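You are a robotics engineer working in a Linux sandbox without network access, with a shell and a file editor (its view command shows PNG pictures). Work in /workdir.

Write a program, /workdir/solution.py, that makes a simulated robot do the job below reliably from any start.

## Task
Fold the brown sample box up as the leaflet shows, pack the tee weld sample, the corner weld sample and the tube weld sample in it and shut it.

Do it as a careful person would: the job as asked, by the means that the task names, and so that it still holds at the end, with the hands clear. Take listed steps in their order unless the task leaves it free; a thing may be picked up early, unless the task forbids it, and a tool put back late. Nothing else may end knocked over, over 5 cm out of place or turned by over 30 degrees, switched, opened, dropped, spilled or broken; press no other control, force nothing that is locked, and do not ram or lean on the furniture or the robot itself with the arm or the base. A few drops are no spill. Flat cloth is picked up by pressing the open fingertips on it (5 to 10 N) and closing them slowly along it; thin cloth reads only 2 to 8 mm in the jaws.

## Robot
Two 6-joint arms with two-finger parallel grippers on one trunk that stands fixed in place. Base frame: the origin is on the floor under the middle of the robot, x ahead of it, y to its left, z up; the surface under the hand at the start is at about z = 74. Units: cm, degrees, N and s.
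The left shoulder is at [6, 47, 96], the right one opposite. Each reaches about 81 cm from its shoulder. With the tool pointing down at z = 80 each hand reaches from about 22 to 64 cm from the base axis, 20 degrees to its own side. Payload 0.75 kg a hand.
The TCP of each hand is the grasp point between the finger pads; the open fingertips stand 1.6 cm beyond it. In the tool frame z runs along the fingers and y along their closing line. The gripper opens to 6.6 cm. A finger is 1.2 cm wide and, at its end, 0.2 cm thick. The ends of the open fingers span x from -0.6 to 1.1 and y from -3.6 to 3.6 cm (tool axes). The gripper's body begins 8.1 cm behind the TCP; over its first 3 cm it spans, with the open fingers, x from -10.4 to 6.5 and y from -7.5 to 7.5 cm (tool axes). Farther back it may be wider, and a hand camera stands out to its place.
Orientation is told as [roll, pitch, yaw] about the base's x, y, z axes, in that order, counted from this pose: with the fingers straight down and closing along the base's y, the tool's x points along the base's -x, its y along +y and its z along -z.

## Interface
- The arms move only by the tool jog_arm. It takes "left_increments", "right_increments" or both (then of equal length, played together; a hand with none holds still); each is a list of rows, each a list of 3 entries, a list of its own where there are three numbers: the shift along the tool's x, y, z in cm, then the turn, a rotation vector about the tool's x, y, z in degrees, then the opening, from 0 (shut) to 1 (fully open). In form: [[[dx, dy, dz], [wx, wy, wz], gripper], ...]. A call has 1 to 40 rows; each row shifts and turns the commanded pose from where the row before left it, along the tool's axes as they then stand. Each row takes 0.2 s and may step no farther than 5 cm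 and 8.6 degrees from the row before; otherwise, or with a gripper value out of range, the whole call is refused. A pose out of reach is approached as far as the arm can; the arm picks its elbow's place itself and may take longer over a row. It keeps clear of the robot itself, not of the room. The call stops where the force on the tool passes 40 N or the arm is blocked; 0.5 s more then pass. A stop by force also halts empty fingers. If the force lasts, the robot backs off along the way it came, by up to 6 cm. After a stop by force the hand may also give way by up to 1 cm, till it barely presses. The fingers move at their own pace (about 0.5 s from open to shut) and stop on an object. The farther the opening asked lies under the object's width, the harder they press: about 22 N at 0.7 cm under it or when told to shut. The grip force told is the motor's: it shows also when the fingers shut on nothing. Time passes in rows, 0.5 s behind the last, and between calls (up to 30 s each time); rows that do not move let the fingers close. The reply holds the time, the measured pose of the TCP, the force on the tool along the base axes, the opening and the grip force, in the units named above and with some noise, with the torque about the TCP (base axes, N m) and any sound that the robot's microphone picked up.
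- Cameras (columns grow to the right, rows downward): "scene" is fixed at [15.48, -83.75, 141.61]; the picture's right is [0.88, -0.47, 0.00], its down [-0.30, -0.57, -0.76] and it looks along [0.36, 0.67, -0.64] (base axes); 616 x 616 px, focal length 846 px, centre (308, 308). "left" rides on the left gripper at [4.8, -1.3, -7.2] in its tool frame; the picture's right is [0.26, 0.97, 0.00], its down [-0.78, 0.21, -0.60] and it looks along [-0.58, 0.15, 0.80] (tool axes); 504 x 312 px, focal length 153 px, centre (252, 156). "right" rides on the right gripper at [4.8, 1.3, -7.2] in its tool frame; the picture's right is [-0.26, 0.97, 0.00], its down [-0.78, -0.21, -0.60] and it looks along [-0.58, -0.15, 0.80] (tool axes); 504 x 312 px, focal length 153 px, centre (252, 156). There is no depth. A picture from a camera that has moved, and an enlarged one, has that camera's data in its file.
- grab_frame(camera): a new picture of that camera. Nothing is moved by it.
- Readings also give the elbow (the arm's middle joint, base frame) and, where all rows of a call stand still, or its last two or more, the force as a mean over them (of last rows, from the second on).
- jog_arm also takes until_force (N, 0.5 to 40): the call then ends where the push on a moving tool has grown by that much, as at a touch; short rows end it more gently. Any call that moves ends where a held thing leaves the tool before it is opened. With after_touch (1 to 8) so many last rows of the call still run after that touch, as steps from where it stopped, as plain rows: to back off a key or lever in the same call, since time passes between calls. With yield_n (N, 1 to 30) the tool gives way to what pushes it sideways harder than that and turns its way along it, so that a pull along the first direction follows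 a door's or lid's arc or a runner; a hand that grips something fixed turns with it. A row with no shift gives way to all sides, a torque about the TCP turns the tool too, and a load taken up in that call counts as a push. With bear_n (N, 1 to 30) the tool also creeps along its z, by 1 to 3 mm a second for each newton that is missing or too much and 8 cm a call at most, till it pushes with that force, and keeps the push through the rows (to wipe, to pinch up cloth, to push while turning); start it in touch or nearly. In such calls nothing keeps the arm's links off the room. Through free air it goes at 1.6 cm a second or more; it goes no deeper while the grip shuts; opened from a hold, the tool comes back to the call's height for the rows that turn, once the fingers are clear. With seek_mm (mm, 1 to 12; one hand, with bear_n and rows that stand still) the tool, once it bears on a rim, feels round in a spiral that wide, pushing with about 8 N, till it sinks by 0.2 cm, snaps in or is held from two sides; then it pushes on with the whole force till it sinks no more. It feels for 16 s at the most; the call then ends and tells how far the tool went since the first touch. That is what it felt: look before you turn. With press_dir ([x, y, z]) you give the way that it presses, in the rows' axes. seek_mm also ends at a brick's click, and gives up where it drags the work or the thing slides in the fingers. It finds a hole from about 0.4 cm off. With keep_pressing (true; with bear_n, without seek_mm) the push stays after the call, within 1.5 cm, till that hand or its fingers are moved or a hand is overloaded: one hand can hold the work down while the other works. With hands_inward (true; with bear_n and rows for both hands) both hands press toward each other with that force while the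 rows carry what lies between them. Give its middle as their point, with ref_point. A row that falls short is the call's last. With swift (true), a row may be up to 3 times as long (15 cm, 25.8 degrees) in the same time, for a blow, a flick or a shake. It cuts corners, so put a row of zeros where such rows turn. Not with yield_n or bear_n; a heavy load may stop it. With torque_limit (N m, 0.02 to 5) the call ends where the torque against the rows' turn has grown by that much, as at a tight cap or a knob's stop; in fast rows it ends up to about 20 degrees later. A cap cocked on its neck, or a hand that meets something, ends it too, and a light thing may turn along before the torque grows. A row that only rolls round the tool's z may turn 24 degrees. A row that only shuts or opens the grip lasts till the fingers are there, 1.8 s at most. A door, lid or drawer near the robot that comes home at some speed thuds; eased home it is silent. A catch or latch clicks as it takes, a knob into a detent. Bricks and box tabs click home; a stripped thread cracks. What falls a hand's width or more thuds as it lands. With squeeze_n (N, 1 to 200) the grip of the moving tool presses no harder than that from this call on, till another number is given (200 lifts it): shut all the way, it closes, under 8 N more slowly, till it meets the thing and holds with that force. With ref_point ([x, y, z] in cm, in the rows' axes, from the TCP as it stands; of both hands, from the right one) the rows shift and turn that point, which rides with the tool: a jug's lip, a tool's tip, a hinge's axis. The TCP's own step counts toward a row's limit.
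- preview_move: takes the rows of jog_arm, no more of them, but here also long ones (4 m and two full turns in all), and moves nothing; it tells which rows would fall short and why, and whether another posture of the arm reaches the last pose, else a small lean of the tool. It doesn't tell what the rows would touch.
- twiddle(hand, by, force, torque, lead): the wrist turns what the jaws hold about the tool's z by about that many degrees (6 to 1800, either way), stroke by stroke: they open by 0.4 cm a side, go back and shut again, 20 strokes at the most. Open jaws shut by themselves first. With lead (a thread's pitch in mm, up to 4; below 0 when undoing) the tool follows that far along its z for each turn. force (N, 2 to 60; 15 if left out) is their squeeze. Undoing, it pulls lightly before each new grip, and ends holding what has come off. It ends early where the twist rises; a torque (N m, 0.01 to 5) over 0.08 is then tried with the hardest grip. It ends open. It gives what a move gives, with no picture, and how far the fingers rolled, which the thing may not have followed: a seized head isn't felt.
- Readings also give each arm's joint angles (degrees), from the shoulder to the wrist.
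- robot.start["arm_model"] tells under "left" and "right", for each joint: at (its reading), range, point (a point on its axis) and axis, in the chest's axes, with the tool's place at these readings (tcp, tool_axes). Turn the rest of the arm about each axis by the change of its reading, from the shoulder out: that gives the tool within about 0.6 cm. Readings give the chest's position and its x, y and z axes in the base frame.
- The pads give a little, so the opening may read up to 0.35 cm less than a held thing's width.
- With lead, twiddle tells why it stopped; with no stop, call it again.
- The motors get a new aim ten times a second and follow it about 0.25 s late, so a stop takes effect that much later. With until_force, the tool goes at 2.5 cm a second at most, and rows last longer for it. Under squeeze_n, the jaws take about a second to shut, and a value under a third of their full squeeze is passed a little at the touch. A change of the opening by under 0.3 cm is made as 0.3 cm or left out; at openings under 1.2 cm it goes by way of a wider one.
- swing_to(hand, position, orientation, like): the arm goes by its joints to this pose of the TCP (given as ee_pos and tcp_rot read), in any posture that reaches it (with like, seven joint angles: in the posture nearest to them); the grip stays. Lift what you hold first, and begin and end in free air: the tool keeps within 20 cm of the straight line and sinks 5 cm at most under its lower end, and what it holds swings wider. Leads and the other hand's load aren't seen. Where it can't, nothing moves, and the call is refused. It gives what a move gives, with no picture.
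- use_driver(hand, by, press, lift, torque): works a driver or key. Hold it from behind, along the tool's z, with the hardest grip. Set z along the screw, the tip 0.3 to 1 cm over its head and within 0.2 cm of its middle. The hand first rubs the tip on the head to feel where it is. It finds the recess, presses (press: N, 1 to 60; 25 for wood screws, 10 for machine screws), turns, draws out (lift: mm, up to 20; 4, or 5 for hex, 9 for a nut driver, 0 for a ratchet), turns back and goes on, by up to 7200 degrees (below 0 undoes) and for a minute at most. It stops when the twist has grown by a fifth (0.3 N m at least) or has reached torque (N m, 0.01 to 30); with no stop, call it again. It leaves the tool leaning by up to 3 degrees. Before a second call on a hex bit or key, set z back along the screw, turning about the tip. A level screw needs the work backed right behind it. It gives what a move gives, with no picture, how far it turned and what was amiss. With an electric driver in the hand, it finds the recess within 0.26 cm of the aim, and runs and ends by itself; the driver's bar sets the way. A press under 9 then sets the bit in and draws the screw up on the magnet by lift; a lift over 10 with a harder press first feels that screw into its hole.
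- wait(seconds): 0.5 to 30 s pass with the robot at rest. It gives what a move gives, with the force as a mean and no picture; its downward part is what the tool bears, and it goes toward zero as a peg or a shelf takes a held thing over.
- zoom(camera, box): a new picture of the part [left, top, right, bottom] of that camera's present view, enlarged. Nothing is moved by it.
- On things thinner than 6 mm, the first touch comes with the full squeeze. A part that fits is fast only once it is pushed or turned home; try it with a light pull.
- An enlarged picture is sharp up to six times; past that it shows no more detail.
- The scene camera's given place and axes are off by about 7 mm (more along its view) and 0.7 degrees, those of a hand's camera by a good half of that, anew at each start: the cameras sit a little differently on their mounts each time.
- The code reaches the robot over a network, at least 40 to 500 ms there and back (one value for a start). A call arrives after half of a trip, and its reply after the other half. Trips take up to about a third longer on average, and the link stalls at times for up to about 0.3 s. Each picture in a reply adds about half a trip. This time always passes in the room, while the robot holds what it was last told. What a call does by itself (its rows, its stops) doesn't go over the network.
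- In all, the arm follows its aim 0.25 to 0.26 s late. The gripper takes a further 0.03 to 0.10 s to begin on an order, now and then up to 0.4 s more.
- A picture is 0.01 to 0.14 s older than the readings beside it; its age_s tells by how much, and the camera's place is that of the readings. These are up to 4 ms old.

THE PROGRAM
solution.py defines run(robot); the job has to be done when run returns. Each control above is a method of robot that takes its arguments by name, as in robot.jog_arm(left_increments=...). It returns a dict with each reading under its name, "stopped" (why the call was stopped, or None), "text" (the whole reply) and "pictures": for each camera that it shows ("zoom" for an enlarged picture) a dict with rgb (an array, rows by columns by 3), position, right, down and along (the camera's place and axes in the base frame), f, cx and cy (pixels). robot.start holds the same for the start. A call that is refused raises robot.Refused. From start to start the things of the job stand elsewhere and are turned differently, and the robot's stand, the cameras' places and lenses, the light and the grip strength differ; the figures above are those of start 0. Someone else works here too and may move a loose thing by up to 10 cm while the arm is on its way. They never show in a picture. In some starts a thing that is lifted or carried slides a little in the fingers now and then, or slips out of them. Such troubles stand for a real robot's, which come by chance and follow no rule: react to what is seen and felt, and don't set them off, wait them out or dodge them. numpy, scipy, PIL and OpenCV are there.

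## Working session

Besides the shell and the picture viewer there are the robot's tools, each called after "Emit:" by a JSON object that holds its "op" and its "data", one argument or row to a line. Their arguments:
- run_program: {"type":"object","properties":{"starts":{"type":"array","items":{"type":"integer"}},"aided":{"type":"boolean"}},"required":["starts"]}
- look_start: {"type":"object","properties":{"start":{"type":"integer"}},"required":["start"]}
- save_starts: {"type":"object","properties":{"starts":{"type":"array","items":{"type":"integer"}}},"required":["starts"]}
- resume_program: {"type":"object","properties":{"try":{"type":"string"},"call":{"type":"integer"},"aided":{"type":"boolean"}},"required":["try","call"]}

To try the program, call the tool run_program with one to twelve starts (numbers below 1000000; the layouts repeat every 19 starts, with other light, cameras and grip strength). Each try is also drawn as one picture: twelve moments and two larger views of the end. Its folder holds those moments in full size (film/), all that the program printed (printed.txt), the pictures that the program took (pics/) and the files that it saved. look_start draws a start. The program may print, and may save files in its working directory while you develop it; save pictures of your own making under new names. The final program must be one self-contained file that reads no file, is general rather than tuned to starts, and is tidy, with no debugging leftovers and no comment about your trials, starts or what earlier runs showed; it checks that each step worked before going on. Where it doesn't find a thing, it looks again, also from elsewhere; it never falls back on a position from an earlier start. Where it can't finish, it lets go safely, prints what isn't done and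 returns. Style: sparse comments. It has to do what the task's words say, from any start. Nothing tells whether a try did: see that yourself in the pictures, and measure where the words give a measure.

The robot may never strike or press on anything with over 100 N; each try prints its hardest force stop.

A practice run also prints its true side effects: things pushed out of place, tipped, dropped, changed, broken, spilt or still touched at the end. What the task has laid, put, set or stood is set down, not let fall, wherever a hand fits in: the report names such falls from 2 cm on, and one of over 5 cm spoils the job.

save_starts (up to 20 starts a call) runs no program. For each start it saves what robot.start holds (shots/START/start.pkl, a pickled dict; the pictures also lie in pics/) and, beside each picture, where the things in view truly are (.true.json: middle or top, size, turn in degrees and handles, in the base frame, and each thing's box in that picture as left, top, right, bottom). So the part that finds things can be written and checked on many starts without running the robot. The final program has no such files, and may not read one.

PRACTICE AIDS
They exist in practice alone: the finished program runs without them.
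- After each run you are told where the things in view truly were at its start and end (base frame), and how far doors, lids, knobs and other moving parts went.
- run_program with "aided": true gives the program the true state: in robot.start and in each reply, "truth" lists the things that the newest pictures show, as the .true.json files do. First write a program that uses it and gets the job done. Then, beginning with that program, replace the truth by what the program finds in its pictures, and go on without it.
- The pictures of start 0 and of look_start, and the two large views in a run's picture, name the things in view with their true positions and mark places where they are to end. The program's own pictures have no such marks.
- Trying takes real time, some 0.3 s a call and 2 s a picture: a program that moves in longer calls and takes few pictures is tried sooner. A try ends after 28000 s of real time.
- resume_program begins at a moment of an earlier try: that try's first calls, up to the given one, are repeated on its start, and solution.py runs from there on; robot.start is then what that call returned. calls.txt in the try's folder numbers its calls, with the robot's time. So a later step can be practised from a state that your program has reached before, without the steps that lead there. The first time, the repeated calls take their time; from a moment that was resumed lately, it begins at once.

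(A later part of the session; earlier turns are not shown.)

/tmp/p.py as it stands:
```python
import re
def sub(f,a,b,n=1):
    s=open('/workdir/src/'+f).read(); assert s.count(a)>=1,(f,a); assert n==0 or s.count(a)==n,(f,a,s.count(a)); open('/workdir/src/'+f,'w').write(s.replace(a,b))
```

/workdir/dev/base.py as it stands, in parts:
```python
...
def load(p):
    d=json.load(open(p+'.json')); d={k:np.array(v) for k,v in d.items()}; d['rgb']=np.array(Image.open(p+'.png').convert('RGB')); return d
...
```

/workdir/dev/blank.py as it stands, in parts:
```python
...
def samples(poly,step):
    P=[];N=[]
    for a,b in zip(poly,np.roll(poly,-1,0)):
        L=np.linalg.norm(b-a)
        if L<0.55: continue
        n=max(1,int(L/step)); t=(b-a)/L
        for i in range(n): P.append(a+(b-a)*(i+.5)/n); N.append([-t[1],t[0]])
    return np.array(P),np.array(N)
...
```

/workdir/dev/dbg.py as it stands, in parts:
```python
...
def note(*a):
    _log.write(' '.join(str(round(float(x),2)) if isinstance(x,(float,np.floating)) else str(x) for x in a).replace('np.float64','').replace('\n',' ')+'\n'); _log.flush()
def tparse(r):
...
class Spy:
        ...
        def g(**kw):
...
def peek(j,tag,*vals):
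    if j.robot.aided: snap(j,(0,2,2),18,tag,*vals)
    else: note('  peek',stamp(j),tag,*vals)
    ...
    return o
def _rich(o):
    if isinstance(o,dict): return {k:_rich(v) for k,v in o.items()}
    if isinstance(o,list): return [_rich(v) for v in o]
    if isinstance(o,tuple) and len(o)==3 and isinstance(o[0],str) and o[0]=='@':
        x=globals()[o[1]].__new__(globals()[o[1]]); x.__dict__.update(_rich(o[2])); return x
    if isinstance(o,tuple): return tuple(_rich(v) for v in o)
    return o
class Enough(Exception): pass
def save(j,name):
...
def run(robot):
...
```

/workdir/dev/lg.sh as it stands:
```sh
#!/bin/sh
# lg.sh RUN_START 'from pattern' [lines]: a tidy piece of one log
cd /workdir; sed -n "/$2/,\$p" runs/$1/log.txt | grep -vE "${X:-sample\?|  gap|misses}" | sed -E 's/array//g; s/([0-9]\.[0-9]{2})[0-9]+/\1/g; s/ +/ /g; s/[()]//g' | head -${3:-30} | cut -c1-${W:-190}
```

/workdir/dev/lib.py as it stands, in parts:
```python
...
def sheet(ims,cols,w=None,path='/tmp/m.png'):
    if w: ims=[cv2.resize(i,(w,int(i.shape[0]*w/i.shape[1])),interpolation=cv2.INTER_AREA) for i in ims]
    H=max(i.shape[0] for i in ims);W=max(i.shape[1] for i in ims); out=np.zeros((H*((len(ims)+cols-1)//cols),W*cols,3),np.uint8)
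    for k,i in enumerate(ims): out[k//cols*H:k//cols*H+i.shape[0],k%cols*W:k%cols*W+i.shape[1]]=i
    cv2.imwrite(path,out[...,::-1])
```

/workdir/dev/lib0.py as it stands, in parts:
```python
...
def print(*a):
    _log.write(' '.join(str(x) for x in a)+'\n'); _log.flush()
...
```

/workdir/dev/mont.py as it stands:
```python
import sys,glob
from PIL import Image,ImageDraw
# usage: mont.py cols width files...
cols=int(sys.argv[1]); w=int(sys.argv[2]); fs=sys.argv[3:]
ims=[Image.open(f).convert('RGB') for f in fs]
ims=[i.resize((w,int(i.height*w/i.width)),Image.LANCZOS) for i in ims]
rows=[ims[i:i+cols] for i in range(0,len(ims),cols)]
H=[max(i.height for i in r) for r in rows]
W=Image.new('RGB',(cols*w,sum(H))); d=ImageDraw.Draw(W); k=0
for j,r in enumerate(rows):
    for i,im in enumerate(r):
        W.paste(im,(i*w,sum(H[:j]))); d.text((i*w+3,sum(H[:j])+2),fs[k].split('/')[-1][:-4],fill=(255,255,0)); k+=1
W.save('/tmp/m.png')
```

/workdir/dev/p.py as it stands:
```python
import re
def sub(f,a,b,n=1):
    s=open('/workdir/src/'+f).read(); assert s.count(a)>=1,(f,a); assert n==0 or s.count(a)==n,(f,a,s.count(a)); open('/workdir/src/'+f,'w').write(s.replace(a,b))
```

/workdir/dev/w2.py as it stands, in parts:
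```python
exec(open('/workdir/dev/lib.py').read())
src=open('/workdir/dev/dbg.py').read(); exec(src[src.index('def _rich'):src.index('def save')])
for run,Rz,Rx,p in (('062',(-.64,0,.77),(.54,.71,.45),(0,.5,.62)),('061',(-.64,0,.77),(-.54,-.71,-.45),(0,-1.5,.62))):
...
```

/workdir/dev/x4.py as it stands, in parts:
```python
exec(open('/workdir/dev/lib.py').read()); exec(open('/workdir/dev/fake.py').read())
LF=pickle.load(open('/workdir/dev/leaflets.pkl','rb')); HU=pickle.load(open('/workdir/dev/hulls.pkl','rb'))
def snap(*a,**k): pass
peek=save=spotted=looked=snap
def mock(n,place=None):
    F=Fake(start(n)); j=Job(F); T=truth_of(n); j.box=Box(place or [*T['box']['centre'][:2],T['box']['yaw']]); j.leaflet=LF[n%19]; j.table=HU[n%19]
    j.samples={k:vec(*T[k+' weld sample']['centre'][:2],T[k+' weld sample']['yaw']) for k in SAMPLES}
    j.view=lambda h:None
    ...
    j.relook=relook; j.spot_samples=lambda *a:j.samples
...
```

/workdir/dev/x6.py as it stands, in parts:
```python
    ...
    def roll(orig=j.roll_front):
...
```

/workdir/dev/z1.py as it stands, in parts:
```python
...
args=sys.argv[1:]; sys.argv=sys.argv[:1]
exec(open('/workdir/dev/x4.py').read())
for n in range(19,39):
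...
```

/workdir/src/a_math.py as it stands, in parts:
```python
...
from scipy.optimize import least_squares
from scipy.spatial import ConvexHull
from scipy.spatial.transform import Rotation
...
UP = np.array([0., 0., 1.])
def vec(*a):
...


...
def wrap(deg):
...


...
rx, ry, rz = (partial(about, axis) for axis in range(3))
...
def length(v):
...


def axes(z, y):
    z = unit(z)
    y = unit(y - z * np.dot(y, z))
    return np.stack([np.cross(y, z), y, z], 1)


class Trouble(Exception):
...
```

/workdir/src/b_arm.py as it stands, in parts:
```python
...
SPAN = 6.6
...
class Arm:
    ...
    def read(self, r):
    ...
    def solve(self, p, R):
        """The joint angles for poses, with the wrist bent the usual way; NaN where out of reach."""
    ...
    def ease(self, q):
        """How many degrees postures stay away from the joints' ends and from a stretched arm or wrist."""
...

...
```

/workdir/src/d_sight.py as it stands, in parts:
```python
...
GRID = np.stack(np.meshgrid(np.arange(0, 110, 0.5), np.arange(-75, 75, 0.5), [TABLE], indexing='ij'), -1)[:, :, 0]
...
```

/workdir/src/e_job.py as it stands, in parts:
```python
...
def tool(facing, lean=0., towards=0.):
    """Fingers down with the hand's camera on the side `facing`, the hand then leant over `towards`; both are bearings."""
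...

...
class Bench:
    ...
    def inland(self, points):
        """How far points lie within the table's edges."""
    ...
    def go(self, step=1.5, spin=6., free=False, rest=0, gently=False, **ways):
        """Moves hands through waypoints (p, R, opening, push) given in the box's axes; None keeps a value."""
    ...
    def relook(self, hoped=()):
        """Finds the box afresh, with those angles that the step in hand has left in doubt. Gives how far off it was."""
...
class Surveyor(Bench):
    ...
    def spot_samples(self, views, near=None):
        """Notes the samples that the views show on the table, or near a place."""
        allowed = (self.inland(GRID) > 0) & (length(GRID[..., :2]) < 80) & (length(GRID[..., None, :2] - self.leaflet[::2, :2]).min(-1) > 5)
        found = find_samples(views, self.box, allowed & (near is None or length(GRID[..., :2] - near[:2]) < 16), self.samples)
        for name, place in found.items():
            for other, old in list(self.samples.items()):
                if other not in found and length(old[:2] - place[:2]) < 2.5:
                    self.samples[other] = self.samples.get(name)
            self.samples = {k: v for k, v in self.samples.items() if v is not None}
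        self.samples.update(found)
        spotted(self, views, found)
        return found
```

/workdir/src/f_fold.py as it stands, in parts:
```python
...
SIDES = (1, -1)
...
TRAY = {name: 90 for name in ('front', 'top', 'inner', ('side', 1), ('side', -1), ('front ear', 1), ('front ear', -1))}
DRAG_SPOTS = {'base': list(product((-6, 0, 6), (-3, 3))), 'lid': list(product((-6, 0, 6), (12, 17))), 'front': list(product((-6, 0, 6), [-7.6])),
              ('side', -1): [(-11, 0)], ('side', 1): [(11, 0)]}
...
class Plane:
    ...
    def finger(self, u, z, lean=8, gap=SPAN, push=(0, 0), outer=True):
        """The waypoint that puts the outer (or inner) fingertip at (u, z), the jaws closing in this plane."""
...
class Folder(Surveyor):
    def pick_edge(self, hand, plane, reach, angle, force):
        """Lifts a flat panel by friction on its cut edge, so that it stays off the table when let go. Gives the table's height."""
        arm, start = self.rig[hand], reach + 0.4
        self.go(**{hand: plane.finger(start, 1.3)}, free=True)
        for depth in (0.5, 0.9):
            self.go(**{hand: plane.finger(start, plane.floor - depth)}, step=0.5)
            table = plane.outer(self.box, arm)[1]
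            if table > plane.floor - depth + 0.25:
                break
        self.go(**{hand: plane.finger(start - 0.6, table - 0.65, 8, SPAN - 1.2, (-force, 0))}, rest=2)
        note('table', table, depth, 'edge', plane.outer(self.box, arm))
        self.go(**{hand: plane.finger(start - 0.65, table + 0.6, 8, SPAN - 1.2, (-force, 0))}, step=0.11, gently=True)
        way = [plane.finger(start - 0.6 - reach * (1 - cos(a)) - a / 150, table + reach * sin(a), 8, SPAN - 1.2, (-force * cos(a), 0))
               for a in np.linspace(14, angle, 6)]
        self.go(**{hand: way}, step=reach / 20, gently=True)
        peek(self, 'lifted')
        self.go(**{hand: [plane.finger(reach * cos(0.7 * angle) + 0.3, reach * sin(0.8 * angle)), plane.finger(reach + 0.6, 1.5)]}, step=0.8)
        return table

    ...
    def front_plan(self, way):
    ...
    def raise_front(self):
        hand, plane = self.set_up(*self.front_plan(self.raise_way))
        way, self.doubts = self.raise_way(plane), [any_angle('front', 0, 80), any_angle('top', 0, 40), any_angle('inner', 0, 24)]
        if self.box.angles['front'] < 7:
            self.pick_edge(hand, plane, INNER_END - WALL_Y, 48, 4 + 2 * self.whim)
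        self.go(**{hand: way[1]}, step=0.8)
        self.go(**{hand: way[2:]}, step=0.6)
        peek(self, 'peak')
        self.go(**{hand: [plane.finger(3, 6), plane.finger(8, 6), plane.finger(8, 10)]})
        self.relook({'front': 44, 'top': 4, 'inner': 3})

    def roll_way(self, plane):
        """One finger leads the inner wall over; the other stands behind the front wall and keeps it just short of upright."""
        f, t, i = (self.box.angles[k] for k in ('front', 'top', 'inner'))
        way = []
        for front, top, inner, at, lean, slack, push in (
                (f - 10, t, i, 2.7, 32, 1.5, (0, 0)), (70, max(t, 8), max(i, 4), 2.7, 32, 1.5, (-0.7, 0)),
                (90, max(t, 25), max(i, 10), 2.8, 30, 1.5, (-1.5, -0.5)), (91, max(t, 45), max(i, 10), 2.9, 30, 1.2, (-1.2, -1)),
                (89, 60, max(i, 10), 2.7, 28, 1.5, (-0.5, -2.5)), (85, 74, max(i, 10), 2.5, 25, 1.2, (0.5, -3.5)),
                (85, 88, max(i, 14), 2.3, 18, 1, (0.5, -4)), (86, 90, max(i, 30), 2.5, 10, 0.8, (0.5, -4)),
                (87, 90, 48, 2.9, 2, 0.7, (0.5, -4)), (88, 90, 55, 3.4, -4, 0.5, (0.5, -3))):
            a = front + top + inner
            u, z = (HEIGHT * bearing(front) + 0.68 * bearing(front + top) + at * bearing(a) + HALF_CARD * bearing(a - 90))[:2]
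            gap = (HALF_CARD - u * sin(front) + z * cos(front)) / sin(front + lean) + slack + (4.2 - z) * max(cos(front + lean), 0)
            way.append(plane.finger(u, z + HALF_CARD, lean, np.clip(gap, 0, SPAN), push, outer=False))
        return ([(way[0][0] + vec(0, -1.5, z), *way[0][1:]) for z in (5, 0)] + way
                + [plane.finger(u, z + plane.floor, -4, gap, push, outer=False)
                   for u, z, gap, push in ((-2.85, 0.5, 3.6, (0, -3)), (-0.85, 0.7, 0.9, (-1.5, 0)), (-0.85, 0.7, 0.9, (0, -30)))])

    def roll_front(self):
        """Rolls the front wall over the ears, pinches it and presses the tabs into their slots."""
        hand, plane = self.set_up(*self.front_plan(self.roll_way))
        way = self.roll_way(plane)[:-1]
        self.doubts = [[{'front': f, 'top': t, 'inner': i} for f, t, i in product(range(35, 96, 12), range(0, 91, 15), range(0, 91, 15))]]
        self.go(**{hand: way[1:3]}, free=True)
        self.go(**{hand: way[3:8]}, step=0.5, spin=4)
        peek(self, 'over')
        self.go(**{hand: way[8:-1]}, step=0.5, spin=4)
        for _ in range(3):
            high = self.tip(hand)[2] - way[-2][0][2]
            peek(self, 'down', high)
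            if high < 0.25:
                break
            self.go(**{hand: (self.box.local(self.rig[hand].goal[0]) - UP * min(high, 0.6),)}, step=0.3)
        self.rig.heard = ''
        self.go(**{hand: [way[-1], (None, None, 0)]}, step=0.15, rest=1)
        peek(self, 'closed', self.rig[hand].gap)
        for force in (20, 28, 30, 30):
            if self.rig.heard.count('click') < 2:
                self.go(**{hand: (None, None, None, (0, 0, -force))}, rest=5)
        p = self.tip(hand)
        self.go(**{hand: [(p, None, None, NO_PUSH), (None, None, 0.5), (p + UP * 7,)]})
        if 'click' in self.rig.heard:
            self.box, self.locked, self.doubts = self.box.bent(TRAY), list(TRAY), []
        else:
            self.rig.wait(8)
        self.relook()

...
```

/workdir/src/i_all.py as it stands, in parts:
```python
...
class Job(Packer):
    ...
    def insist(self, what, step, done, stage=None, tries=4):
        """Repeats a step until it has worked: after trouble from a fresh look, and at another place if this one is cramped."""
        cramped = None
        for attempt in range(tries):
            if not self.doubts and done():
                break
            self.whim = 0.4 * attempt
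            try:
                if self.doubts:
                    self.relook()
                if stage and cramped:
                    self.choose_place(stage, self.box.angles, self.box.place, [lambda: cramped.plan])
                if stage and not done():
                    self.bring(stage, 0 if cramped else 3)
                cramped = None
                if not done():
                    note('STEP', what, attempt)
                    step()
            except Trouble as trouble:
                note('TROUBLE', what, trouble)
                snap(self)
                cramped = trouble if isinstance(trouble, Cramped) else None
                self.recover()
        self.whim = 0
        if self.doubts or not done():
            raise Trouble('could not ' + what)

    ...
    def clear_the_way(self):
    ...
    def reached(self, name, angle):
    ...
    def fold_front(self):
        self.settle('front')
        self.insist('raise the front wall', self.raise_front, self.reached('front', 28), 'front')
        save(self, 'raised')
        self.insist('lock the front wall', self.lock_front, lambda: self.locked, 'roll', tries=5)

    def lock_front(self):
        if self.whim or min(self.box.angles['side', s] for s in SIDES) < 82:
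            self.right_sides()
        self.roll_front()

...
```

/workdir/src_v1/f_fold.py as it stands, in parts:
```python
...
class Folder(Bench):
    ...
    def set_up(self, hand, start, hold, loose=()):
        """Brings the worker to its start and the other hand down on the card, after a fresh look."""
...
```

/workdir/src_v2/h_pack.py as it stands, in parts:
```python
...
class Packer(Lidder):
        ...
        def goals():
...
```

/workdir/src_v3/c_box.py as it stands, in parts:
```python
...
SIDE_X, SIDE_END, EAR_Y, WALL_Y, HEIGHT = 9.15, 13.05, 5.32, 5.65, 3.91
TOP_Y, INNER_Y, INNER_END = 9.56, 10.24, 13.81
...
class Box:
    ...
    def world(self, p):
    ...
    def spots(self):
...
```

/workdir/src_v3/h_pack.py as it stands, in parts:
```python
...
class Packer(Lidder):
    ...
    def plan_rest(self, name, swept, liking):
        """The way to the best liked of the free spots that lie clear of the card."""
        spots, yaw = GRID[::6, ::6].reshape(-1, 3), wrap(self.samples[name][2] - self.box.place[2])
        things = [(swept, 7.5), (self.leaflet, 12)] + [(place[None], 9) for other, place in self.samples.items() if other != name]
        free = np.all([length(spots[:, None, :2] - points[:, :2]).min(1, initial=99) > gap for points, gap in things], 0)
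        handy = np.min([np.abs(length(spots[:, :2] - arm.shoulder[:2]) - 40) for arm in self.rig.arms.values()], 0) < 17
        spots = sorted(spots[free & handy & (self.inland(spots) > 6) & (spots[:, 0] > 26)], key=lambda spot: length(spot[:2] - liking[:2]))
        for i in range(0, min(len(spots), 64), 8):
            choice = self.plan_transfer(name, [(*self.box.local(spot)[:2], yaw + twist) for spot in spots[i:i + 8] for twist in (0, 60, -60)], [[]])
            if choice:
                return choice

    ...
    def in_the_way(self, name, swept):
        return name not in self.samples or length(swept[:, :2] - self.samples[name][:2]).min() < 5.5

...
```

View /tmp/m.png

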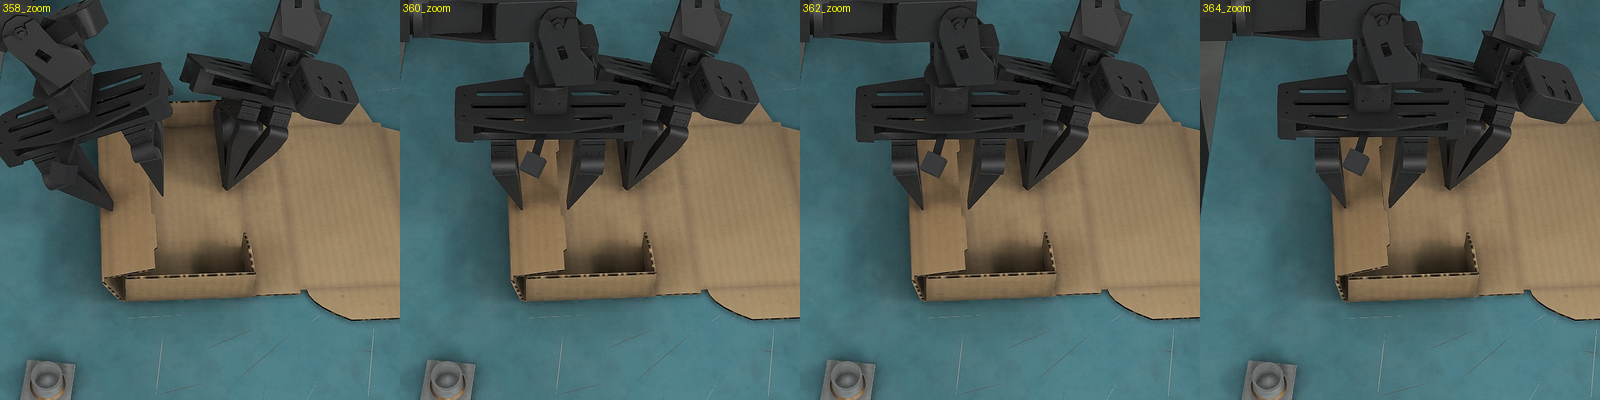

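```bash
cd /workdir && for r in 087_start{19,21,22,27} 085_start{27,28,31}; do X='sample\?|  gap|misses|share|table' W=150 dev/lg.sh $r 'STEP raise the front' 3 | tail -n +2| sed -E 's/(ls|rs|lfe|rfe|lbe|rbe)=[0-9/-]+ //g; s/err.*//' | tr '\n' ' '; echo; done; grep -hE "^STEP" runs/087_start{19,20,21,22,23,25,27}/log.txt | sort | uniq -c | awk '$NF>0'; cat > dev/ck.py <<'EOF'
import sys
args=sys.argv[1:]; sys.argv=sys.argv[:1]
exec(open('/workdir/dev/x4.py').read())
src=open('/workdir/dev/dbg.py').read(); exec(src[src.index('def _rich'):src.index('class Enough')])
def from_ck(run,name):
    n=int(run.split('start')[1]); d=pickle.load(open(f'/workdir/runs/{run}/ck_{name}.pkl','rb'))
    F,j=mock(n if n<39 else n%19); j.__dict__.update({k:v for k,v in _rich(d['job']).items()}); return F,j
EOF
cat > dev/z2.py <<'EOF'
exec(open('/workdir/dev/ck.py').read())
import resource
F,j=from_ck('087_start29','survey'); print(j.samples,j.places,j.table.round(2)[np.argsort(-j.table[:,2])][:4])
def ins(what,step,done,**k):
    if not done():
        name,swept=step.args; t=time.time(); print(name,j.plan_rest(name,swept,j.samples[name]),time.time()-t,resource.getrusage(0).ru_maxrss//1000)
j.insist=ins; j.clear_the_way()
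EOF
python3 dev/z2.py
```

```text
 look #319 t=520 315/2 [ 37.4 -4.8 317.2]   snap #327 t=538 lifted fw=0/32 wt=0/25 iw=0/14 [ 37.5 -4.2 317.2]  
 look #264 t=378 360/4 [ 43.5 1.2 -42.1]   snap #272 t=393 lifted fw=0/36 wt=0/20 iw=0/12 [ 43.8 2. -42.1]  
 look #210 t=389 349/3 [ 40.4 -2.2 -42.4]   snap #218 t=407 lifted fw=0/36 wt=0/26 iw=0/10 [ 40.5 -1.6 -42.4]  
 look #212 t=312 330/0 [ 39. -2.3 -43.1]   snap #220 t=327 lifted fw=0/36 wt=0/24 iw=0/11 [ 39.3 -1.5 -43.1]  
 look #214 t=296 305/8 [ 37.6 -4.9 -42.4]   snap #223 t=312 lifted fw=0/33 wt=0/23 iw=0/12 [ 37.8 -4.2 -42.4]  
 look #399 t=510 260/27 [ 36.5 -4.5 -44.1]   snap #407 t=525 lifted fw=0/34 wt=0/27 iw=0/12 [ 36.8 -3.5 -44.1]  
 look #241 t=391 316/19 wt=0/1 [ 38.3 -5.8 -40. ]   snap #249 t=409 lifted fw=0/37 wt=0/26 iw=0/10 [ 38.6 -4.8 -40. ]  
      5 STEP fold a side up 1
      3 STEP fold an ear in 1
      1 STEP fold the wings and the flap 1
      1 STEP lock the front wall 1
      1 STEP lock the front wall 2
      1 STEP lock the front wall 3
      1 STEP lock the front wall 4
      1 STEP pack the corner sample 1
      1 STEP raise the back wall 1
      1 STEP raise the back wall 2
      2 STEP raise the front wall 1
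{'tee': array([ 35.5,  34.9, 124. ]), 'tube': array([53.1, -5. , 82. ]), 'corner': array([ 24.4,  32. , 268. ])} {'ears': array([ 36. ,  11.5, -48. ]), 'front': array([ 40.5,  11.5, -72. ]), 'roll': array([ 43.5,   4. , -72. ]), 'back': array([ 38.,   0., -36.]), 'leaves': array([ 35.5,   3. , -12. ]), 'lid': array([ 36.5,   2. , -33. ])} [[-0.71 -0.71 20.15]
 [-0.89 -0.45 20.12]
 [-0.98 -0.17 18.02]
 [-0.99 -0.16 17.84]]
tube None 2.7737038135528564 1326
```

```bash
cd /workdir && cat > /tmp/e.py <<'EOF'
exec(open('/workdir/dev/p.py').read())
sub('a_math.py','from scipy.spatial import ConvexHull','from scipy.spatial import ConvexHull, KDTree')
sub('a_math.py','''def axes(z, y):''','''def gap_to(others, points):
    """How far points lie from the nearest of others, seen from above."""
    return KDTree(others[:, :2]).query(points[..., :2])[0]


def axes(z, y):''')
sub('e_job.py','(length(GRID[..., None, :2] - self.leaflet[::2, :2]).min(-1) > 5)','(gap_to(self.leaflet, GRID) > 5)')
sub('h_pack.py','length(spots[:, None, :2] - points[:, :2]).min(1, initial=99) > gap','gap_to(points, spots) > gap')
sub('h_pack.py','length(swept[:, :2] - self.samples[name][:2]).min() < 5.5','gap_to(swept, self.samples[name]) < 5.5')
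EOF
python3 /tmp/e.py; python3 -c "
from scipy.spatial import KDTree; import numpy as np
print(KDTree(np.zeros((0,2))).query(np.zeros((2,2,2)))[0])"; cat >> dev/z2.py <<'EOF'
o=j.plan_transfer
def pt(name,goals,vias):
    print([tuple(j.box.world((*g[:2],0))[:2].round()) for g in goals[::3]][:4]); return o(name,goals,vias)
j.plan_transfer=pt; j.clear_the_way()
arm=j.rig['right']; p=vec(*j.samples['tube'][:2],75.2)
print([(t,round(float(max(arm.ease(arm.solve(p+UP*z,tool(f)@ry(t))) for f in range(0,360,15))))) for t in (15,28,-28,40,-40) for z in (0,7)])
EOF
python3 dev/z2.py | tail -n +4 | sed 's/np.float64//g'
```

```text
[[inf inf]
 [inf inf]]
 [-0.99 -0.16 17.84]]
tube None 0.010492324829101562 103
tube None 0.01065826416015625 103
[(15, 8), (15, 13), (28, 15), (28, 22), (-28, 15), (-28, 22), (40, 15), (40, 23), (-40, 16), (-40, 22)]
```

```bash
cd /workdir && cat > dev/z3.py <<'EOF'
exec(open('/workdir/dev/ck.py').read())
ims=[]
for run in args:
    F,j=from_ck(run,'survey'); got=[]
    j.insist=lambda what,step,done,**k: got.append(step.args[1]); j.clear_the_way(); swept=got[0]
    im=np.zeros(GRID.shape,np.uint8); im[j.inland(GRID)>0]=(60,120,120); im[j.inland(GRID)>6]=(70,150,150)
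    handy=np.min([np.abs(length(GRID[...,:2]-a.shoulder[:2])-40) for a in j.rig.arms.values()],0)<17; im[~handy]//=2
    im[gap_to(swept,GRID)<7.5]=(120,100,60); im[gap_to(swept,GRID)<1]=(200,160,100); im[gap_to(j.leaflet,GRID)<12]=(110,110,110); im[gap_to(j.leaflet,GRID)<2]=255
    for p in j.samples.values(): im[gap_to(p[None],GRID)<2]=(255,0,0)
    ims.append(cv2.resize(im[::-1,::-1],None,fx=1.3,fy=1.3))
sheet(ims,4)
EOF
python3 dev/z3.py 087_start29 087_start20 087_start24 087_start25
```

```text
(no output)
```

View /tmp/m.png

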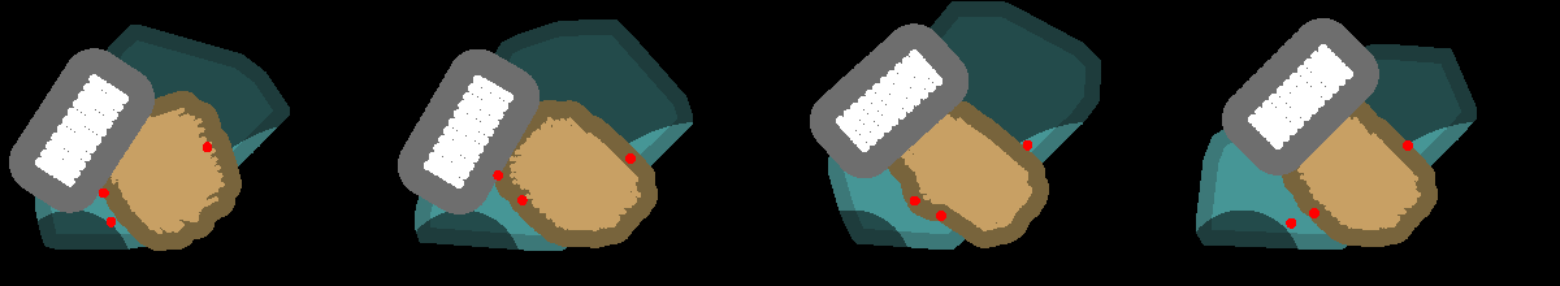

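```bash
cd /workdir && for s in 19 20 21 22 23 25 27; do grep -E "^table|lifted|^STEP (fold a side|raise the front)|share.*Plane" runs/087_start$s/log.txt | sed -E 's/(lfe|rfe|lbe|rbe)=[0-9/-]+ //g; s/np.float64//g; s/([0-9]\.[0-9]{2})[0-9]+/\1/g; s/[()]//g; s/ +/ /g' | awk -v s=$s '/^STEP/{w=$4 $NF} /^share/{p=$3 $4 $5 $6} /^table/{t=$0} /lifted/{sub(/.*lifted/,""); sub(/err.*/,""); print s,w,p,t,$0}' | cut -c1-150; done; for s in 19 20 21 22 23 25 27; do grep -B7 -E "^STEP (fold an ear in|raise the back wall|pack the corner sample) [12]" runs/087_start$s/log.txt | grep -E "snap|look|spotted" | tail -4 | sed -E 's/ +/ /g' | cut -c1-150 | sed "s/^/$s/"; done
```

```text
19 side0 'right',Plane9.15,-1,10,, table -0.04 0.5 edge [ 4.11 -0.04]  rs=0/6 [ 36.9 -3.8 315.3] 
19 side1 'right',Plane9.15,-1,10,, table -0.05 0.5 edge [ 3.9 -0.03]  rs=4/81 [ 37. -3.7 317. ] 
19 side0 'left',Plane-9.15,1,10,, table 0.02 0.5 edge [3.66 0.01]  ls=0/34 rs=93/91 [ 36.7 -4.7 317.1] 
19 front0 'right',Plane2.0,-1,0,, table -0.12 0.5 edge [ 8.45 -0.12]  ls=96/87 rs=93/86 fw=0/32 wt=0/25 iw=0/14 [ 37.5 -4.2 317.2] 
20 side0 'right',Plane9.15,-1,0,, table 0.12 0.5 edge [4.02 0.09]  rs=0/67 [ 37.4 -4.4 -40.9] 
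20 side0 'left',Plane-9.15,1,0,, table 0.01 0.5 edge [ 3.89 -0. ]  ls=0/33 rs=93/89 [ 37.9 -5.3 -41.1] 
20 front0 'right',Plane2.0,-1,0,, table 0.07 0.5 edge [8.3 0.06]  ls=86/84 rs=89/84 wt=0/5 iw=0/-1 [ 43.5 1. -41.3] 
21 side0 'right',Plane9.15,-1,0,, table -0.03 0.5 edge [ 4.11 -0.02]  rs=0/63 [ 37.7 -4.5 -40.1] 
21 side0 'left',Plane-9.15,1,10,, table 0.04 0.5 edge [3.76 0.04]  rs=96/93 [ 38.1 -5.3 -40.1] 
21 side1 'left',Plane-9.15,1,10,, table 0.05 0.5 edge [3.77 0.05]  ls=-1/10 rs=97/93 [ 38.6 -5.6 -40.6] 
21 front0 'right',Plane2.0,-1,0,, table -0.07 0.5 edge [ 8.2 -0.08]  ls=90/84 rs=87/85 fw=0/36 wt=0/20 iw=0/12 [ 43.8 2. -42.1] 
22 side0 'right',Plane9.15,-1,10,, table 0.31 0.5 edge [4.28 0.31]  rs=0/63 [ 37.3 -4.4 -42.1] 
22 side0 'left',Plane-9.15,1,0,, table 0.01 0.5 edge [ 3.94 -0.02]  ls=0/43 rs=92/92 [ 37.9 -5.7 -42. ] 
22 front0 'right',Plane2.0,-1,-10,, table 0.09 0.5 edge [8.21 0.1 ]  ls=93/87 rs=88/86 fw=0/36 wt=0/26 iw=0/10 [ 40.5 -1.6 -42.4] 
23 side0 'right',Plane9.15,-1,10,, table 0.0 0.5 edge [3.85 0.01]  rs=0/4 [ 37.2 -4.8 317.4] 
23 side1 'right',Plane9.15,-1,10,, table -0.01 0.5 edge [3.91 0.03]  rs=5/88 [ 37.1 -4.7 317.3] 
23 side0 'left',Plane-9.15,1,10,, table 0.25 0.5 edge [4.08 0.26]  ls=0/33 rs=98/93 [ 37.8 -5.8 317.9] 
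23 front0 'right',Plane2.0,-1,0,, table -0.06 0.5 edge [ 8.16 -0.08]  ls=96/92 rs=90/88 wt=0/4 iw=0/-1 [ 43.8 3.5 317.8] 
23 front1 'right',Plane2.0,-1,0,, table -0.05 0.5 edge [ 7.78 -0.04]  ls=94/92 rs=90/88 fw=2/26 wt=6/36 iw=1/7 bw=0/5 [ 44. 3.6 317.9] 
25 side0 'right',Plane9.15,-1,0,, table -0.09 0.5 edge [ 4.06 -0.02]  rs=0/3 [ 37.3 -3.8 -42.3] 
25 side1 'right',Plane9.15,-1,0,, table -0.05 0.5 edge [ 3.86 -0.03]  rs=3/95 [ 37.3 -3.7 -41.9] 
25 side0 'left',Plane-9.15,1,0,, table 0.13 0.5 edge [4.02 0.11]  ls=0/32 rs=95/92 [ 38. -4.3 -40.9] 
25 front0 'right',Plane2.0,-1,0,, table -0.02 0.5 edge [ 8.37 -0.01]  ls=90/89 rs=95/89 wt=0/2 iw=0/-1 [ 44.5 2.5 -48.5] 
25 front1 'right',Plane2.0,-1,0,, table -0.03 0.5 edge [ 8.31 -0.02]  ls=90/89 rs=96/89 fw=0/4 wt=1/10 [ 45.1 2.9 -48.4] 
27 side0 'right',Plane9.15,-1,10,, table -0.0 0.5 edge [3.91 0.01]  rs=0/3 [ 37.2 -5. -40.3] 
27 side1 'right',Plane9.15,-1,10,, table -0.02 0.5 edge [3.79 0.01]  rs=3/84 [ 37.1 -5. -40.3] 
27 side0 'left',Plane-9.15,1,0,, table 0.03 0.5 edge [4.08 0.03]  ls=0/37 rs=89/89 [ 37.7 -6.1 -40.4] 
27 front0 'right',Plane2.0,-1,0,, table -0.08 0.5 edge [ 8.36 -0.08]  ls=98/92 rs=86/86 fw=0/36 wt=0/24 iw=0/11 [ 39.3 -1.5 -43.1] 
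19 look #279 t=465 336/26 ls=90/87 rs=89/86 lfe=96/94 rfe=-3/-36 lbe=96/93 rbe=86/94 [ 37.7 -5.6 314.3] err[ 0.6 -0.4 -0.7]
19 look #283 t=470 416/21 ls=91/87 rs=89/86 lfe=97 rfe=-3/-36 lbe=95/93 rbe=86/94 [ 37.6 -5.6 314.2] err[ 0.5 -0.4 -0.8]
19 snap #286 t=478 flat ls=91/87 rs=89/92 lfe=97 rfe=-3/48 lbe=95/93 rbe=86/94 [ 38. -4.9 314.2] err[-0.3 -0.2 -3.8]
19 look #290 t=482 429/13 ls=91 rs=89/91 lfe=97 rfe=7/36 lbe=93/93 rbe=86/94 [ 38.8 -5.2 317.6] err[ 0.5 -0.5 -0.4]
21 look #166 t=253 326/1 ls=89/86 rs=96/93 lfe=-20/-18 rfe=-35/-35 lbe=0/66 rbe=-38/-35 fw=0/1 [ 38.9 -7.7 -35.5] err[ 0.3 -0.2 -0.5]
21 look #171 t=261 391/20 ls=90/86 rs=98/93 lfe=-21/-18 rfe=-35/-35 lbe=0/66 rbe=-38 fw=0/1 [ 38.8 -7.7 -35.3] err[ 0.2 -0.3 -0.3]
21 look #181 t=273 420/19 ls=91/86 rs=97/93 lfe=-20/-18 rfe=-37/-35 lbe=0/66 rbe=-37 [ 37.5 -5.4 -41.5] err[ 0.1 -0.4 -0.5]
25 snap #318 t=618 peak bw=2/56 lid=0/5 [ 39.3 0.2 -35.2] err[-3.3 -3.4 -2.2] TILT 61
25 look #324 t=639 626/7 bw=25/26 [ 39.9 0.2 -34.6] err[-0.1 0.1 -0.6]
25 spotted #463 t=908 tee [31.4 2.3 58. ] err[0. 0.2 1. ]
25 spotted #467 t=915 corner [ 23.9 28.2 164. ] err[-0.1 0.3 0. ]
```

```bash
cd /workdir && cat > /tmp/e.py <<'EOF'
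exec(open('/workdir/dev/p.py').read())
s=open('/workdir/src/h_pack.py').read()
a=s.index("        spots, yaw = GRID[::6"); b=s.index("        for i in range(0, min(len(spots), 64), 8)")
s=s[:a]+'''        spots, yaw = GRID[::5, ::5].reshape(-1, 3), wrap(self.samples[name][2] - self.box.place[2])
        things = [(swept, 6.3), (self.leaflet, 9)] + [(place[None], 8) for other, place in self.samples.items() if other != name]
        reach = gap_to(np.array([arm.shoulder for arm in self.rig.arms.values()]), spots)
        slack = np.min([gap_to(points, spots) - gap for points, gap in things] + [self.inland(spots) - 4.5, spots[:, 0] - 24, reach - 22, 65 - reach], 0)
        costs = gap_to(liking[None], spots) - 5 * np.minimum(slack, 2) + 2 * np.maximum(reach - 56, 0)
        spots = spots[slack > 0][np.argsort(costs[slack > 0])]
'''+s[b:]
open('/workdir/src/h_pack.py','w').write(s)
sub('h_pack.py','gap_to(swept, self.samples[name]) < 5.5','gap_to(swept, self.samples[name]) < 5.5 - self.whim')
sub('i_all.py','''        self.whim = 0
        if self.doubts or not done():
            raise''','''        failed, self.whim = self.doubts or not done(), 0
        if failed:
            raise''')
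sub('f_fold.py','''plane.finger(start - 0.6, table - 0.65, 8, SPAN - 1.2, (-force, 0))''','''plane.finger(start - 0.6, table - 0.65, 8, SPAN - 1.2, (-force - 1, 0))''')
sub('f_fold.py','''plane.finger(start - 0.65, table + 0.6, 8, SPAN - 1.2, (-force, 0))''','''plane.finger(start - 0.65, table + 0.6, 8, SPAN - 1.2, (-force - 1, 0))''')
sub('f_fold.py','''            self.pick_edge(hand, plane, INNER_END - WALL_Y, 48, 4 + 2 * self.whim)
''','''            self.pick_edge(hand, plane, INNER_END - WALL_Y, 48, 4 + self.whim)
            doubts = self.doubts
            self.relook({'front': 10, 'top': 5})
            if self.box.angles['front'] < 6:
                return
            self.doubts = doubts
''')
sub('i_all.py',"self.reached('front', 28), 'front')","self.reached('front', 28), 'front', tries=6)")
s=open('/workdir/src/f_fold.py').read()
a=s.index("        way = []\n        for front, top, inner, at"); b=s.index("            a = front + top + inner")
s=s[:a]+'''        if t + i < 30 and not self.whim:
            way, steps = [], [(f - 10, t, i, 2.7, 32, 1.5, (0, 0)), (70, 8, 4, 2.7, 32, 1.5, (-0.7, 0)), (90, 25, 10, 2.8, 30, 1.5, (-1.5, -0.5)),
                              (91, 45, 10, 2.9, 30, 1.2, (-1.2, -1)), (89, 60, 10, 2.7, 28, 1.5, (-0.5, -2.5)), (85, 74, 10, 2.5, 25, 1.2, (0.5, -3.5)),
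                              (85, 88, 14, 2.3, 18, 1, (0.5, -4))]
        else:  # a wall top that is bent already cannot pull the front wall up, so the outer finger pushes it
            way = [plane.finger(u, z, 38, SPAN, (-force, 0)) for u, z, force in ((4.8, 0.6, 0), (2.8, 1, 0), (1, 2.4, 1.5), (0.2, 2.5, 2))]
            steps = [(88, 55, 0, 2.7, 38, 0, (-1.5, 0)), (88, 76, 8, 2.5, 34, 0, (-1, -3)), (87, 88, 14, 2.3, 24, 0.3, (0, -4))]
        for front, top, inner, at, lean, slack, push in steps + [
                (86, 90, 30, 2.5, 10, 0.8, (0.5, -4)), (87, 90, 48, 2.9, 2, 0.7, (0.5, -4)), (88, 90, 55, 3.4, -4, 0.5, (0.5, -3))]:
            top, inner = max(top, t), max(inner, i)
'''+s[b:]
open('/workdir/src/f_fold.py','w').write(s)
sub('f_fold.py','''            if high < 0.25:
                break
''','''            if high < 0.25:
                break
            if high > 2:
                raise Trouble('the inner wall does not go down')
''')
sub('f_fold.py','''        self.go(**{hand: way[3:8]}, step=0.5, spin=4)
        peek(self, 'over')
        self.go(**{hand: way[8:-1]}, step=0.5, spin=4)''','''        self.go(**{hand: way[3:6]}, step=0.5, spin=4)
        peek(self, 'up')  # debug
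        self.go(**{hand: way[6:8]}, step=0.5, spin=4)  # debug
        peek(self, 'over')
        self.go(**{hand: way[8:-1]}, step=0.5, spin=4)''')
EOF
python3 /tmp/e.py; python3 dev/z2.py | tail -n +5 | sed -E 's/np.float64//g; s/([0-9]\.[0-9]{2})[0-9]+/\1/g' | cut -c1-200| head -5; dev/mk.sh fold_front runs/087_start20/ck_raised.pkl
```

```text
tube ('right', ((((32.88), (2.55), (145.55)), []), 135, (-28, 0))) 1.27 296
[((52.0), (-15.0)), ((55.0), (-15.0)), ((55.0), (-18.0)), ((58.0), (-18.0))]
tube ('right', ((((32.88), (2.55), (145.55)), []), 135, (-28, 0))) 1.06 307
[(15, 8), (15, 13), (28, 15), (28, 22), (-28, 15), (-28, 22), (40, 15), (40, 23), (-40, 16), (-40, 22)]runs/087_start20/ck_raised.pkl resume at call 240
```

Emit:
{"op": "resume_program", "data": {
  "try": "087_start20",
  "call": 240,
  "aided": true
}}

```text
start 20: the program ran to its end; ended at 653 s after 163 calls; force stops 1, the hardest at 40 N; side effects: lab box is still touched; picture: runs/088_start20/film.png
truly, at the start (base frame, cm): brown sample box middle [37.8, 7.5, 74.1], turned -41.0 degrees; tee weld sample middle [42.0, 33.8, 75.0], turned -104.0 degrees; brown sample box inside top [37.9, 7.7, 74.3], turned -41.0 degrees; corner weld sample middle [32.4, 24.4, 75.0], turned 0.0 degrees; tube weld sample middle [49.0, -17.0, 75.0], turned 41.0 degrees; sample box leaflet middle [61.2, 42.3, 87.3], turned -31.0 degrees; brown sample box left lid wing middle [40.0, 25.5, 74.1], turned to 0.0 degrees (shut 90.0, open 0.0); brown sample box inner wall middle [29.8, -1.6, 74.1], turned to 0.0 degrees (shut 90.0, open 0.0); brown sample box wall top middle [31.3, 0.1, 74.1], turned to -0.0 degrees (shut 90.0, open 0.0); brown sample box front wall middle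 [32.8, 1.8, 74.1], turned to -0.0 degrees (shut 90.0, open 0.0); brown sample box left back ear middle [34.4, 20.5, 74.1], turned to 0.0 degrees (shut 90.0, open 0.0); brown sample box right front ear middle [41.1, -5.6, 74.1], turned to -0.0 degrees (shut 90.0, open 0.0); brown sample box lid flap middle [51.8, 23.7, 74.1], turned to 0.0 degrees (shut 90.0, open 0.0); brown sample box lid middle [47.5, 18.6, 74.1], turned to -0.0 degrees (shut 90.0, open 0.0); brown sample box left front ear middle [24.3, 9.0, 74.1], turned to -0.0 degrees (shut 90.0, open 0.0); brown sample box right side middle [46.2, 0.2, 74.1], turned to 0.0 degrees (shut 90.0, open 0.0)
truly, at the end (base frame, cm): brown sample box middle [42.8, 1.9, 74.1], turned -40.0 degrees; tee weld sample middle [35.8, 36.7, 75.0], turned -105.0 degrees; brown sample box inside top [42.9, 2.1, 74.3], turned -40.0 degrees; corner weld sample middle [26.7, 27.5, 75.0], turned 1.0 degrees; tube weld sample middle [49.0, -17.0, 75.0], turned 41.0 degrees; brown sample box back wall middle [47.7, 7.8, 74.2], turned to 0.5 degrees (shut 90.0, open 0.0); brown sample box left back ear middle [40.8, 10.3, 76.0], turned to 96.8 degrees (shut 90.0, open 0.0); brown sample box inner wall middle [38.0, -3.6, 80.1], turned to 0.4 degrees (shut 90.0, open 0.0); brown sample box wall top middle [37.9, -3.8, 77.9], turned to 36.3 degrees (shut 90.0, open 0.0); brown sample box right front ear middle [44.5, -6.5, 76.1], turned to 89.3 degrees (shut 90.0, open 0.0); brown sample box front wall middle [38.5, -3.1, 75.9], turned to 60.2 degrees (shut 90.0, open 0.0); brown sample box left side middle [35.8, 7.9, 76.1], turned to 90.7 degrees (shut 90.0, open 0.0); brown sample box right back ear middle [51.5, 1.4, 76.1],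 turned to 91.9 degrees (shut 90.0, open 0.0); brown sample box lid middle [52.3, 13.2, 74.2], turned to -0.5 degrees (shut 90.0, open 0.0); brown sample box left front ear middle [34.3, 2.3, 76.1], turned to 92.4 degrees (shut 90.0, open 0.0); brown sample box right side middle [49.8, -4.0, 76.1], turned to 88.9 degrees (shut 90.0, open 0.0)
truly, parts that move: brown sample box left lid wing turns from 90 (shut) to 0 (open) degrees: 0 at the start, 0 to 0.4 on the way, 0.4 at the end; brown sample box inner wall turns from 90 (shut) to 0 (open) degrees: 0 at the start, -5 to 10 on the way, 0.4 at the end; brown sample box wall top turns from 90 (shut) to 0 (open) degrees: -0 at the start, -0 to 73.8 on the way, 36.3 at the end; brown sample box front wall turns from 90 (shut) to 0 (open) degrees: -0 at the start, -0.1 to 90.9 on the way, 60.2 at the end; brown sample box left back ear turns from 90 (shut) to 0 (open) degrees: 0 at the start, -69 to 172 on the way, 96.8 at the end; brown sample box right front ear turns from 90 (shut) to 0 (open) degrees: -0 at the start, -45.5 to 172 on the way, 89.3 at the end; brown sample box lid flap turns from 90 (shut) to 0 (open) degrees: 0 at the start, 0 to 0.3 on the way, 0.3 at the end; brown sample box lid turns from 90 (shut) to 0 (open) degrees: -0 at the start, -0.5 to 0.5 on the way, -0.5 at the end
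```

```bash
cd /workdir; grep -vE "misses|^drag" runs/088_start20/log.txt | sed -E 's/(lbe|rbe)=[0-9/-]+ //g; s/array|np.float64//g; s/([0-9]\.[0-9]{2})[0-9]+/\1/g; s/ +/ /g; s/[()]//g' | grep -E "snap|Plane|TROUBLE|STEP" | cut -c1-140 | head -16; python3 dev/mont.py 4 400 $(ls runs/088_start20/pics/*zoom.png | head -4)
```

```text
STEP lock the front wall 0
share 1.65, 'right', Plane-2.0, -1, -20,, 2, 4, 40, 30, 315
 snap #247 t=401 up ls=87/84 rs=89/84 lfe=96/92 rfe=96/92 fw=30/56 wt=22/38 iw=20/1 [ 43.8 1.2 -41.5] err[ 0. -0.9 0.5]
 snap #249 t=403 over ls=87/84 rs=89/84 lfe=96/92 rfe=96/92 fw=30/50 wt=22/36 iw=20/1 [ 44.1 1.5 -41.5] err[ 0.1 -1. 1.5]
 snap #251 t=407 down -0.19 ls=87/84 rs=89/84 lfe=96/92 rfe=96/92 fw=30/74 wt=22/36 iw=20/1 [ 44.1 1.5 -41.5] err[ 0.1 -1. 1.5]
 snap #253 t=410 closed 0.26 ls=87/84 rs=89/84 lfe=96/92 rfe=96/92 fw=30/89 wt=22/22 iw=20/-4 [ 44.1 1.5 -41.5] err[ 0.1 -1.1 1.5]
TROUBLE lock the front wall a hand was stopped: stopped in row 2 right hand: the force on the tool passed its limit at 40 N the readings are
 snap #257 t=417 ls=87/84 rs=89/84 lfe=96/94 rfe=96/95 fw=30/91 wt=22/17 iw=20/-3 [ 44.2 1.5 -41.5] err[ 0. -1. -0.5]
STEP lock the front wall 1
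TROUBLE lock the front wall the hands cannot get at the box
 snap #273 t=439 ls=94/91 rs=93/90 lfe=95/92 rfe=96/93 fw=51/52 wt=10/32 iw=26/-1 [ 45.4 3.4 -39.6] err[-0. -0.7 -1.6]
STEP lock the front wall 2
share 1.76, 'right', Plane-2.0, -1, -20,, 2, 4, 40, 30, 315
 snap #310 t=495 up ls=93/91 rs=93/90 lfe=95/92 rfe=95/93 fw=54/90 wt=8/32 iw=20/-1 [ 43.2 1.3 -40.2] err[-0.1 -0.7 -1.2]
 snap #313 t=499 over ls=93/91 rs=93/90 lfe=95/92 rfe=95/93 fw=54/58 wt=8/29 iw=20/-1 [ 43.5 1.7 -40.2] err[-0. -0.8 0.8]
 snap #315 t=503 down -0.19 ls=93/91 rs=93/90 lfe=95/92 rfe=95/93 fw=54/80 wt=8/29 iw=20/-1 [ 43.5 1.7 -40.2] err[-0. -0.8 0.8]
```

View /tmp/m.png

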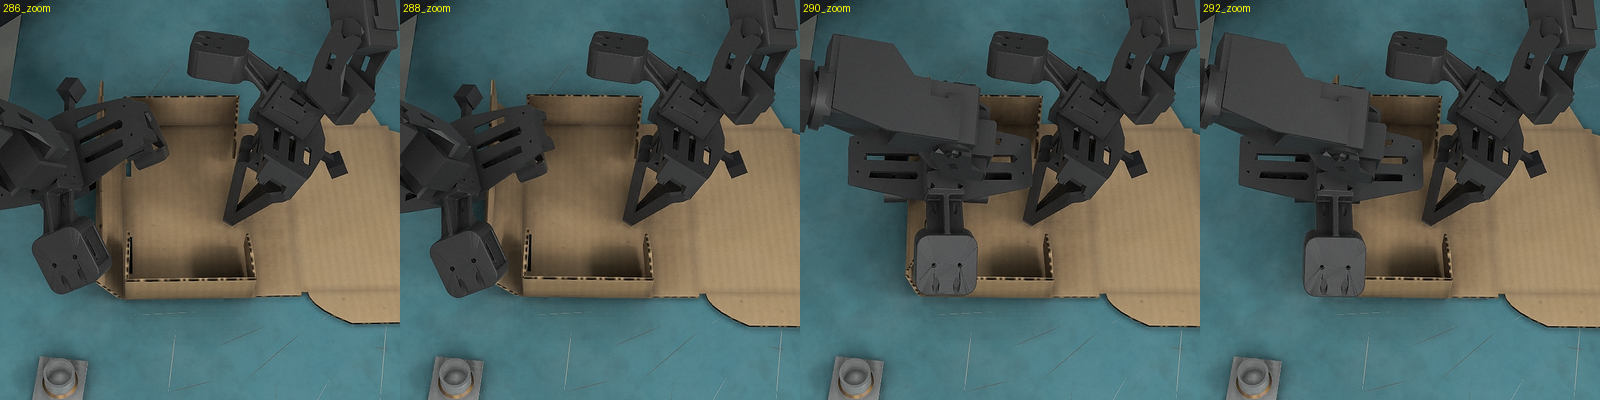

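```bash
cd /workdir && cat > /tmp/e.py <<'EOF'
exec(open('/workdir/dev/p.py').read())
s=open('/workdir/src/f_fold.py').read(); o=open('/workdir/src_v3/f_fold.py').read()
a=s.index("    def roll_way"); b=s.index("    def roll_front")
s=s[:a]+'''    def straighten_way(self, plane):
        return [plane.finger(u, z, 0, gap, outer=False) for u, z, gap in (
            (-1.8, 11, SPAN), (-1.8, 2.6, SPAN), (0.1, 2.6, 0), (0.1, 2.6, 0), (-1.5, 2.6, SPAN), (-1.5, 11, SPAN))]

    def straighten(self):
        """Presses the front wall flat between the jaws; with its top bent too far it would not come upright in the roll."""
        hand, plane = self.set_up(*self.front_plan(self.straighten_way))
        way, self.doubts = self.straighten_way(plane), [FRONT_STANCES]
        self.go(**{hand: way[:2]}, free=True)
        self.go(**{hand: way[2]}, step=0.3, rest=25)
        peek(self, 'flat')
        self.go(**{hand: way[3:]}, step=1)
        self.relook({'front': 50, 'top': 28, 'inner': 0})

'''+o[o.index("    def roll_way"):o.index("    def roll_front")]+s[b:]
open('/workdir/src/f_fold.py','w').write(s)
sub('f_fold.py',"self.doubts = [[{'front': f, 'top': t, 'inner': i} for f, t, i in product(range(35, 96, 12), range(0, 91, 15), range(0, 91, 15))]]","self.doubts = [FRONT_STANCES]")
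sub('f_fold.py',"DRAG_SPOTS = {","FRONT_STANCES = [{'front': f, 'top': t, 'inner': i} for f, t, i in product(range(35, 96, 12), range(0, 91, 15), range(0, 91, 15))]\nDRAG_SPOTS = {")
sub('f_fold.py','''        self.go(**{hand: way[3:6]}, step=0.5, spin=4)
        peek(self, 'up')  # debug
        self.go(**{hand: way[6:8]}, step=0.5, spin=4)  # debug
''','''        self.go(**{hand: way[3:8]}, step=0.5, spin=4)
''')
sub('i_all.py','''        if self.whim or min(self.box.angles['side', s] for s in SIDES) < 82:''','''        if self.box.angles['top'] + self.box.angles['inner'] > 34:
            self.straighten()
        if self.whim or min(self.box.angles['side', s] for s in SIDES) < 82:''')
EOF
python3 /tmp/e.py; cat > dev/q1.py <<'EOF'
def experiment(j):
    j.insist('lock', lambda: j.lock_front() if j.whim else j.roll_front(), lambda: j.locked, 'roll', tries=3)
EOF
dev/mk.sh fold_front runs/087_start20/ck_raised.pkl dev/q1.py
```

```text
runs/087_start20/ck_raised.pkl resume at call 240
```

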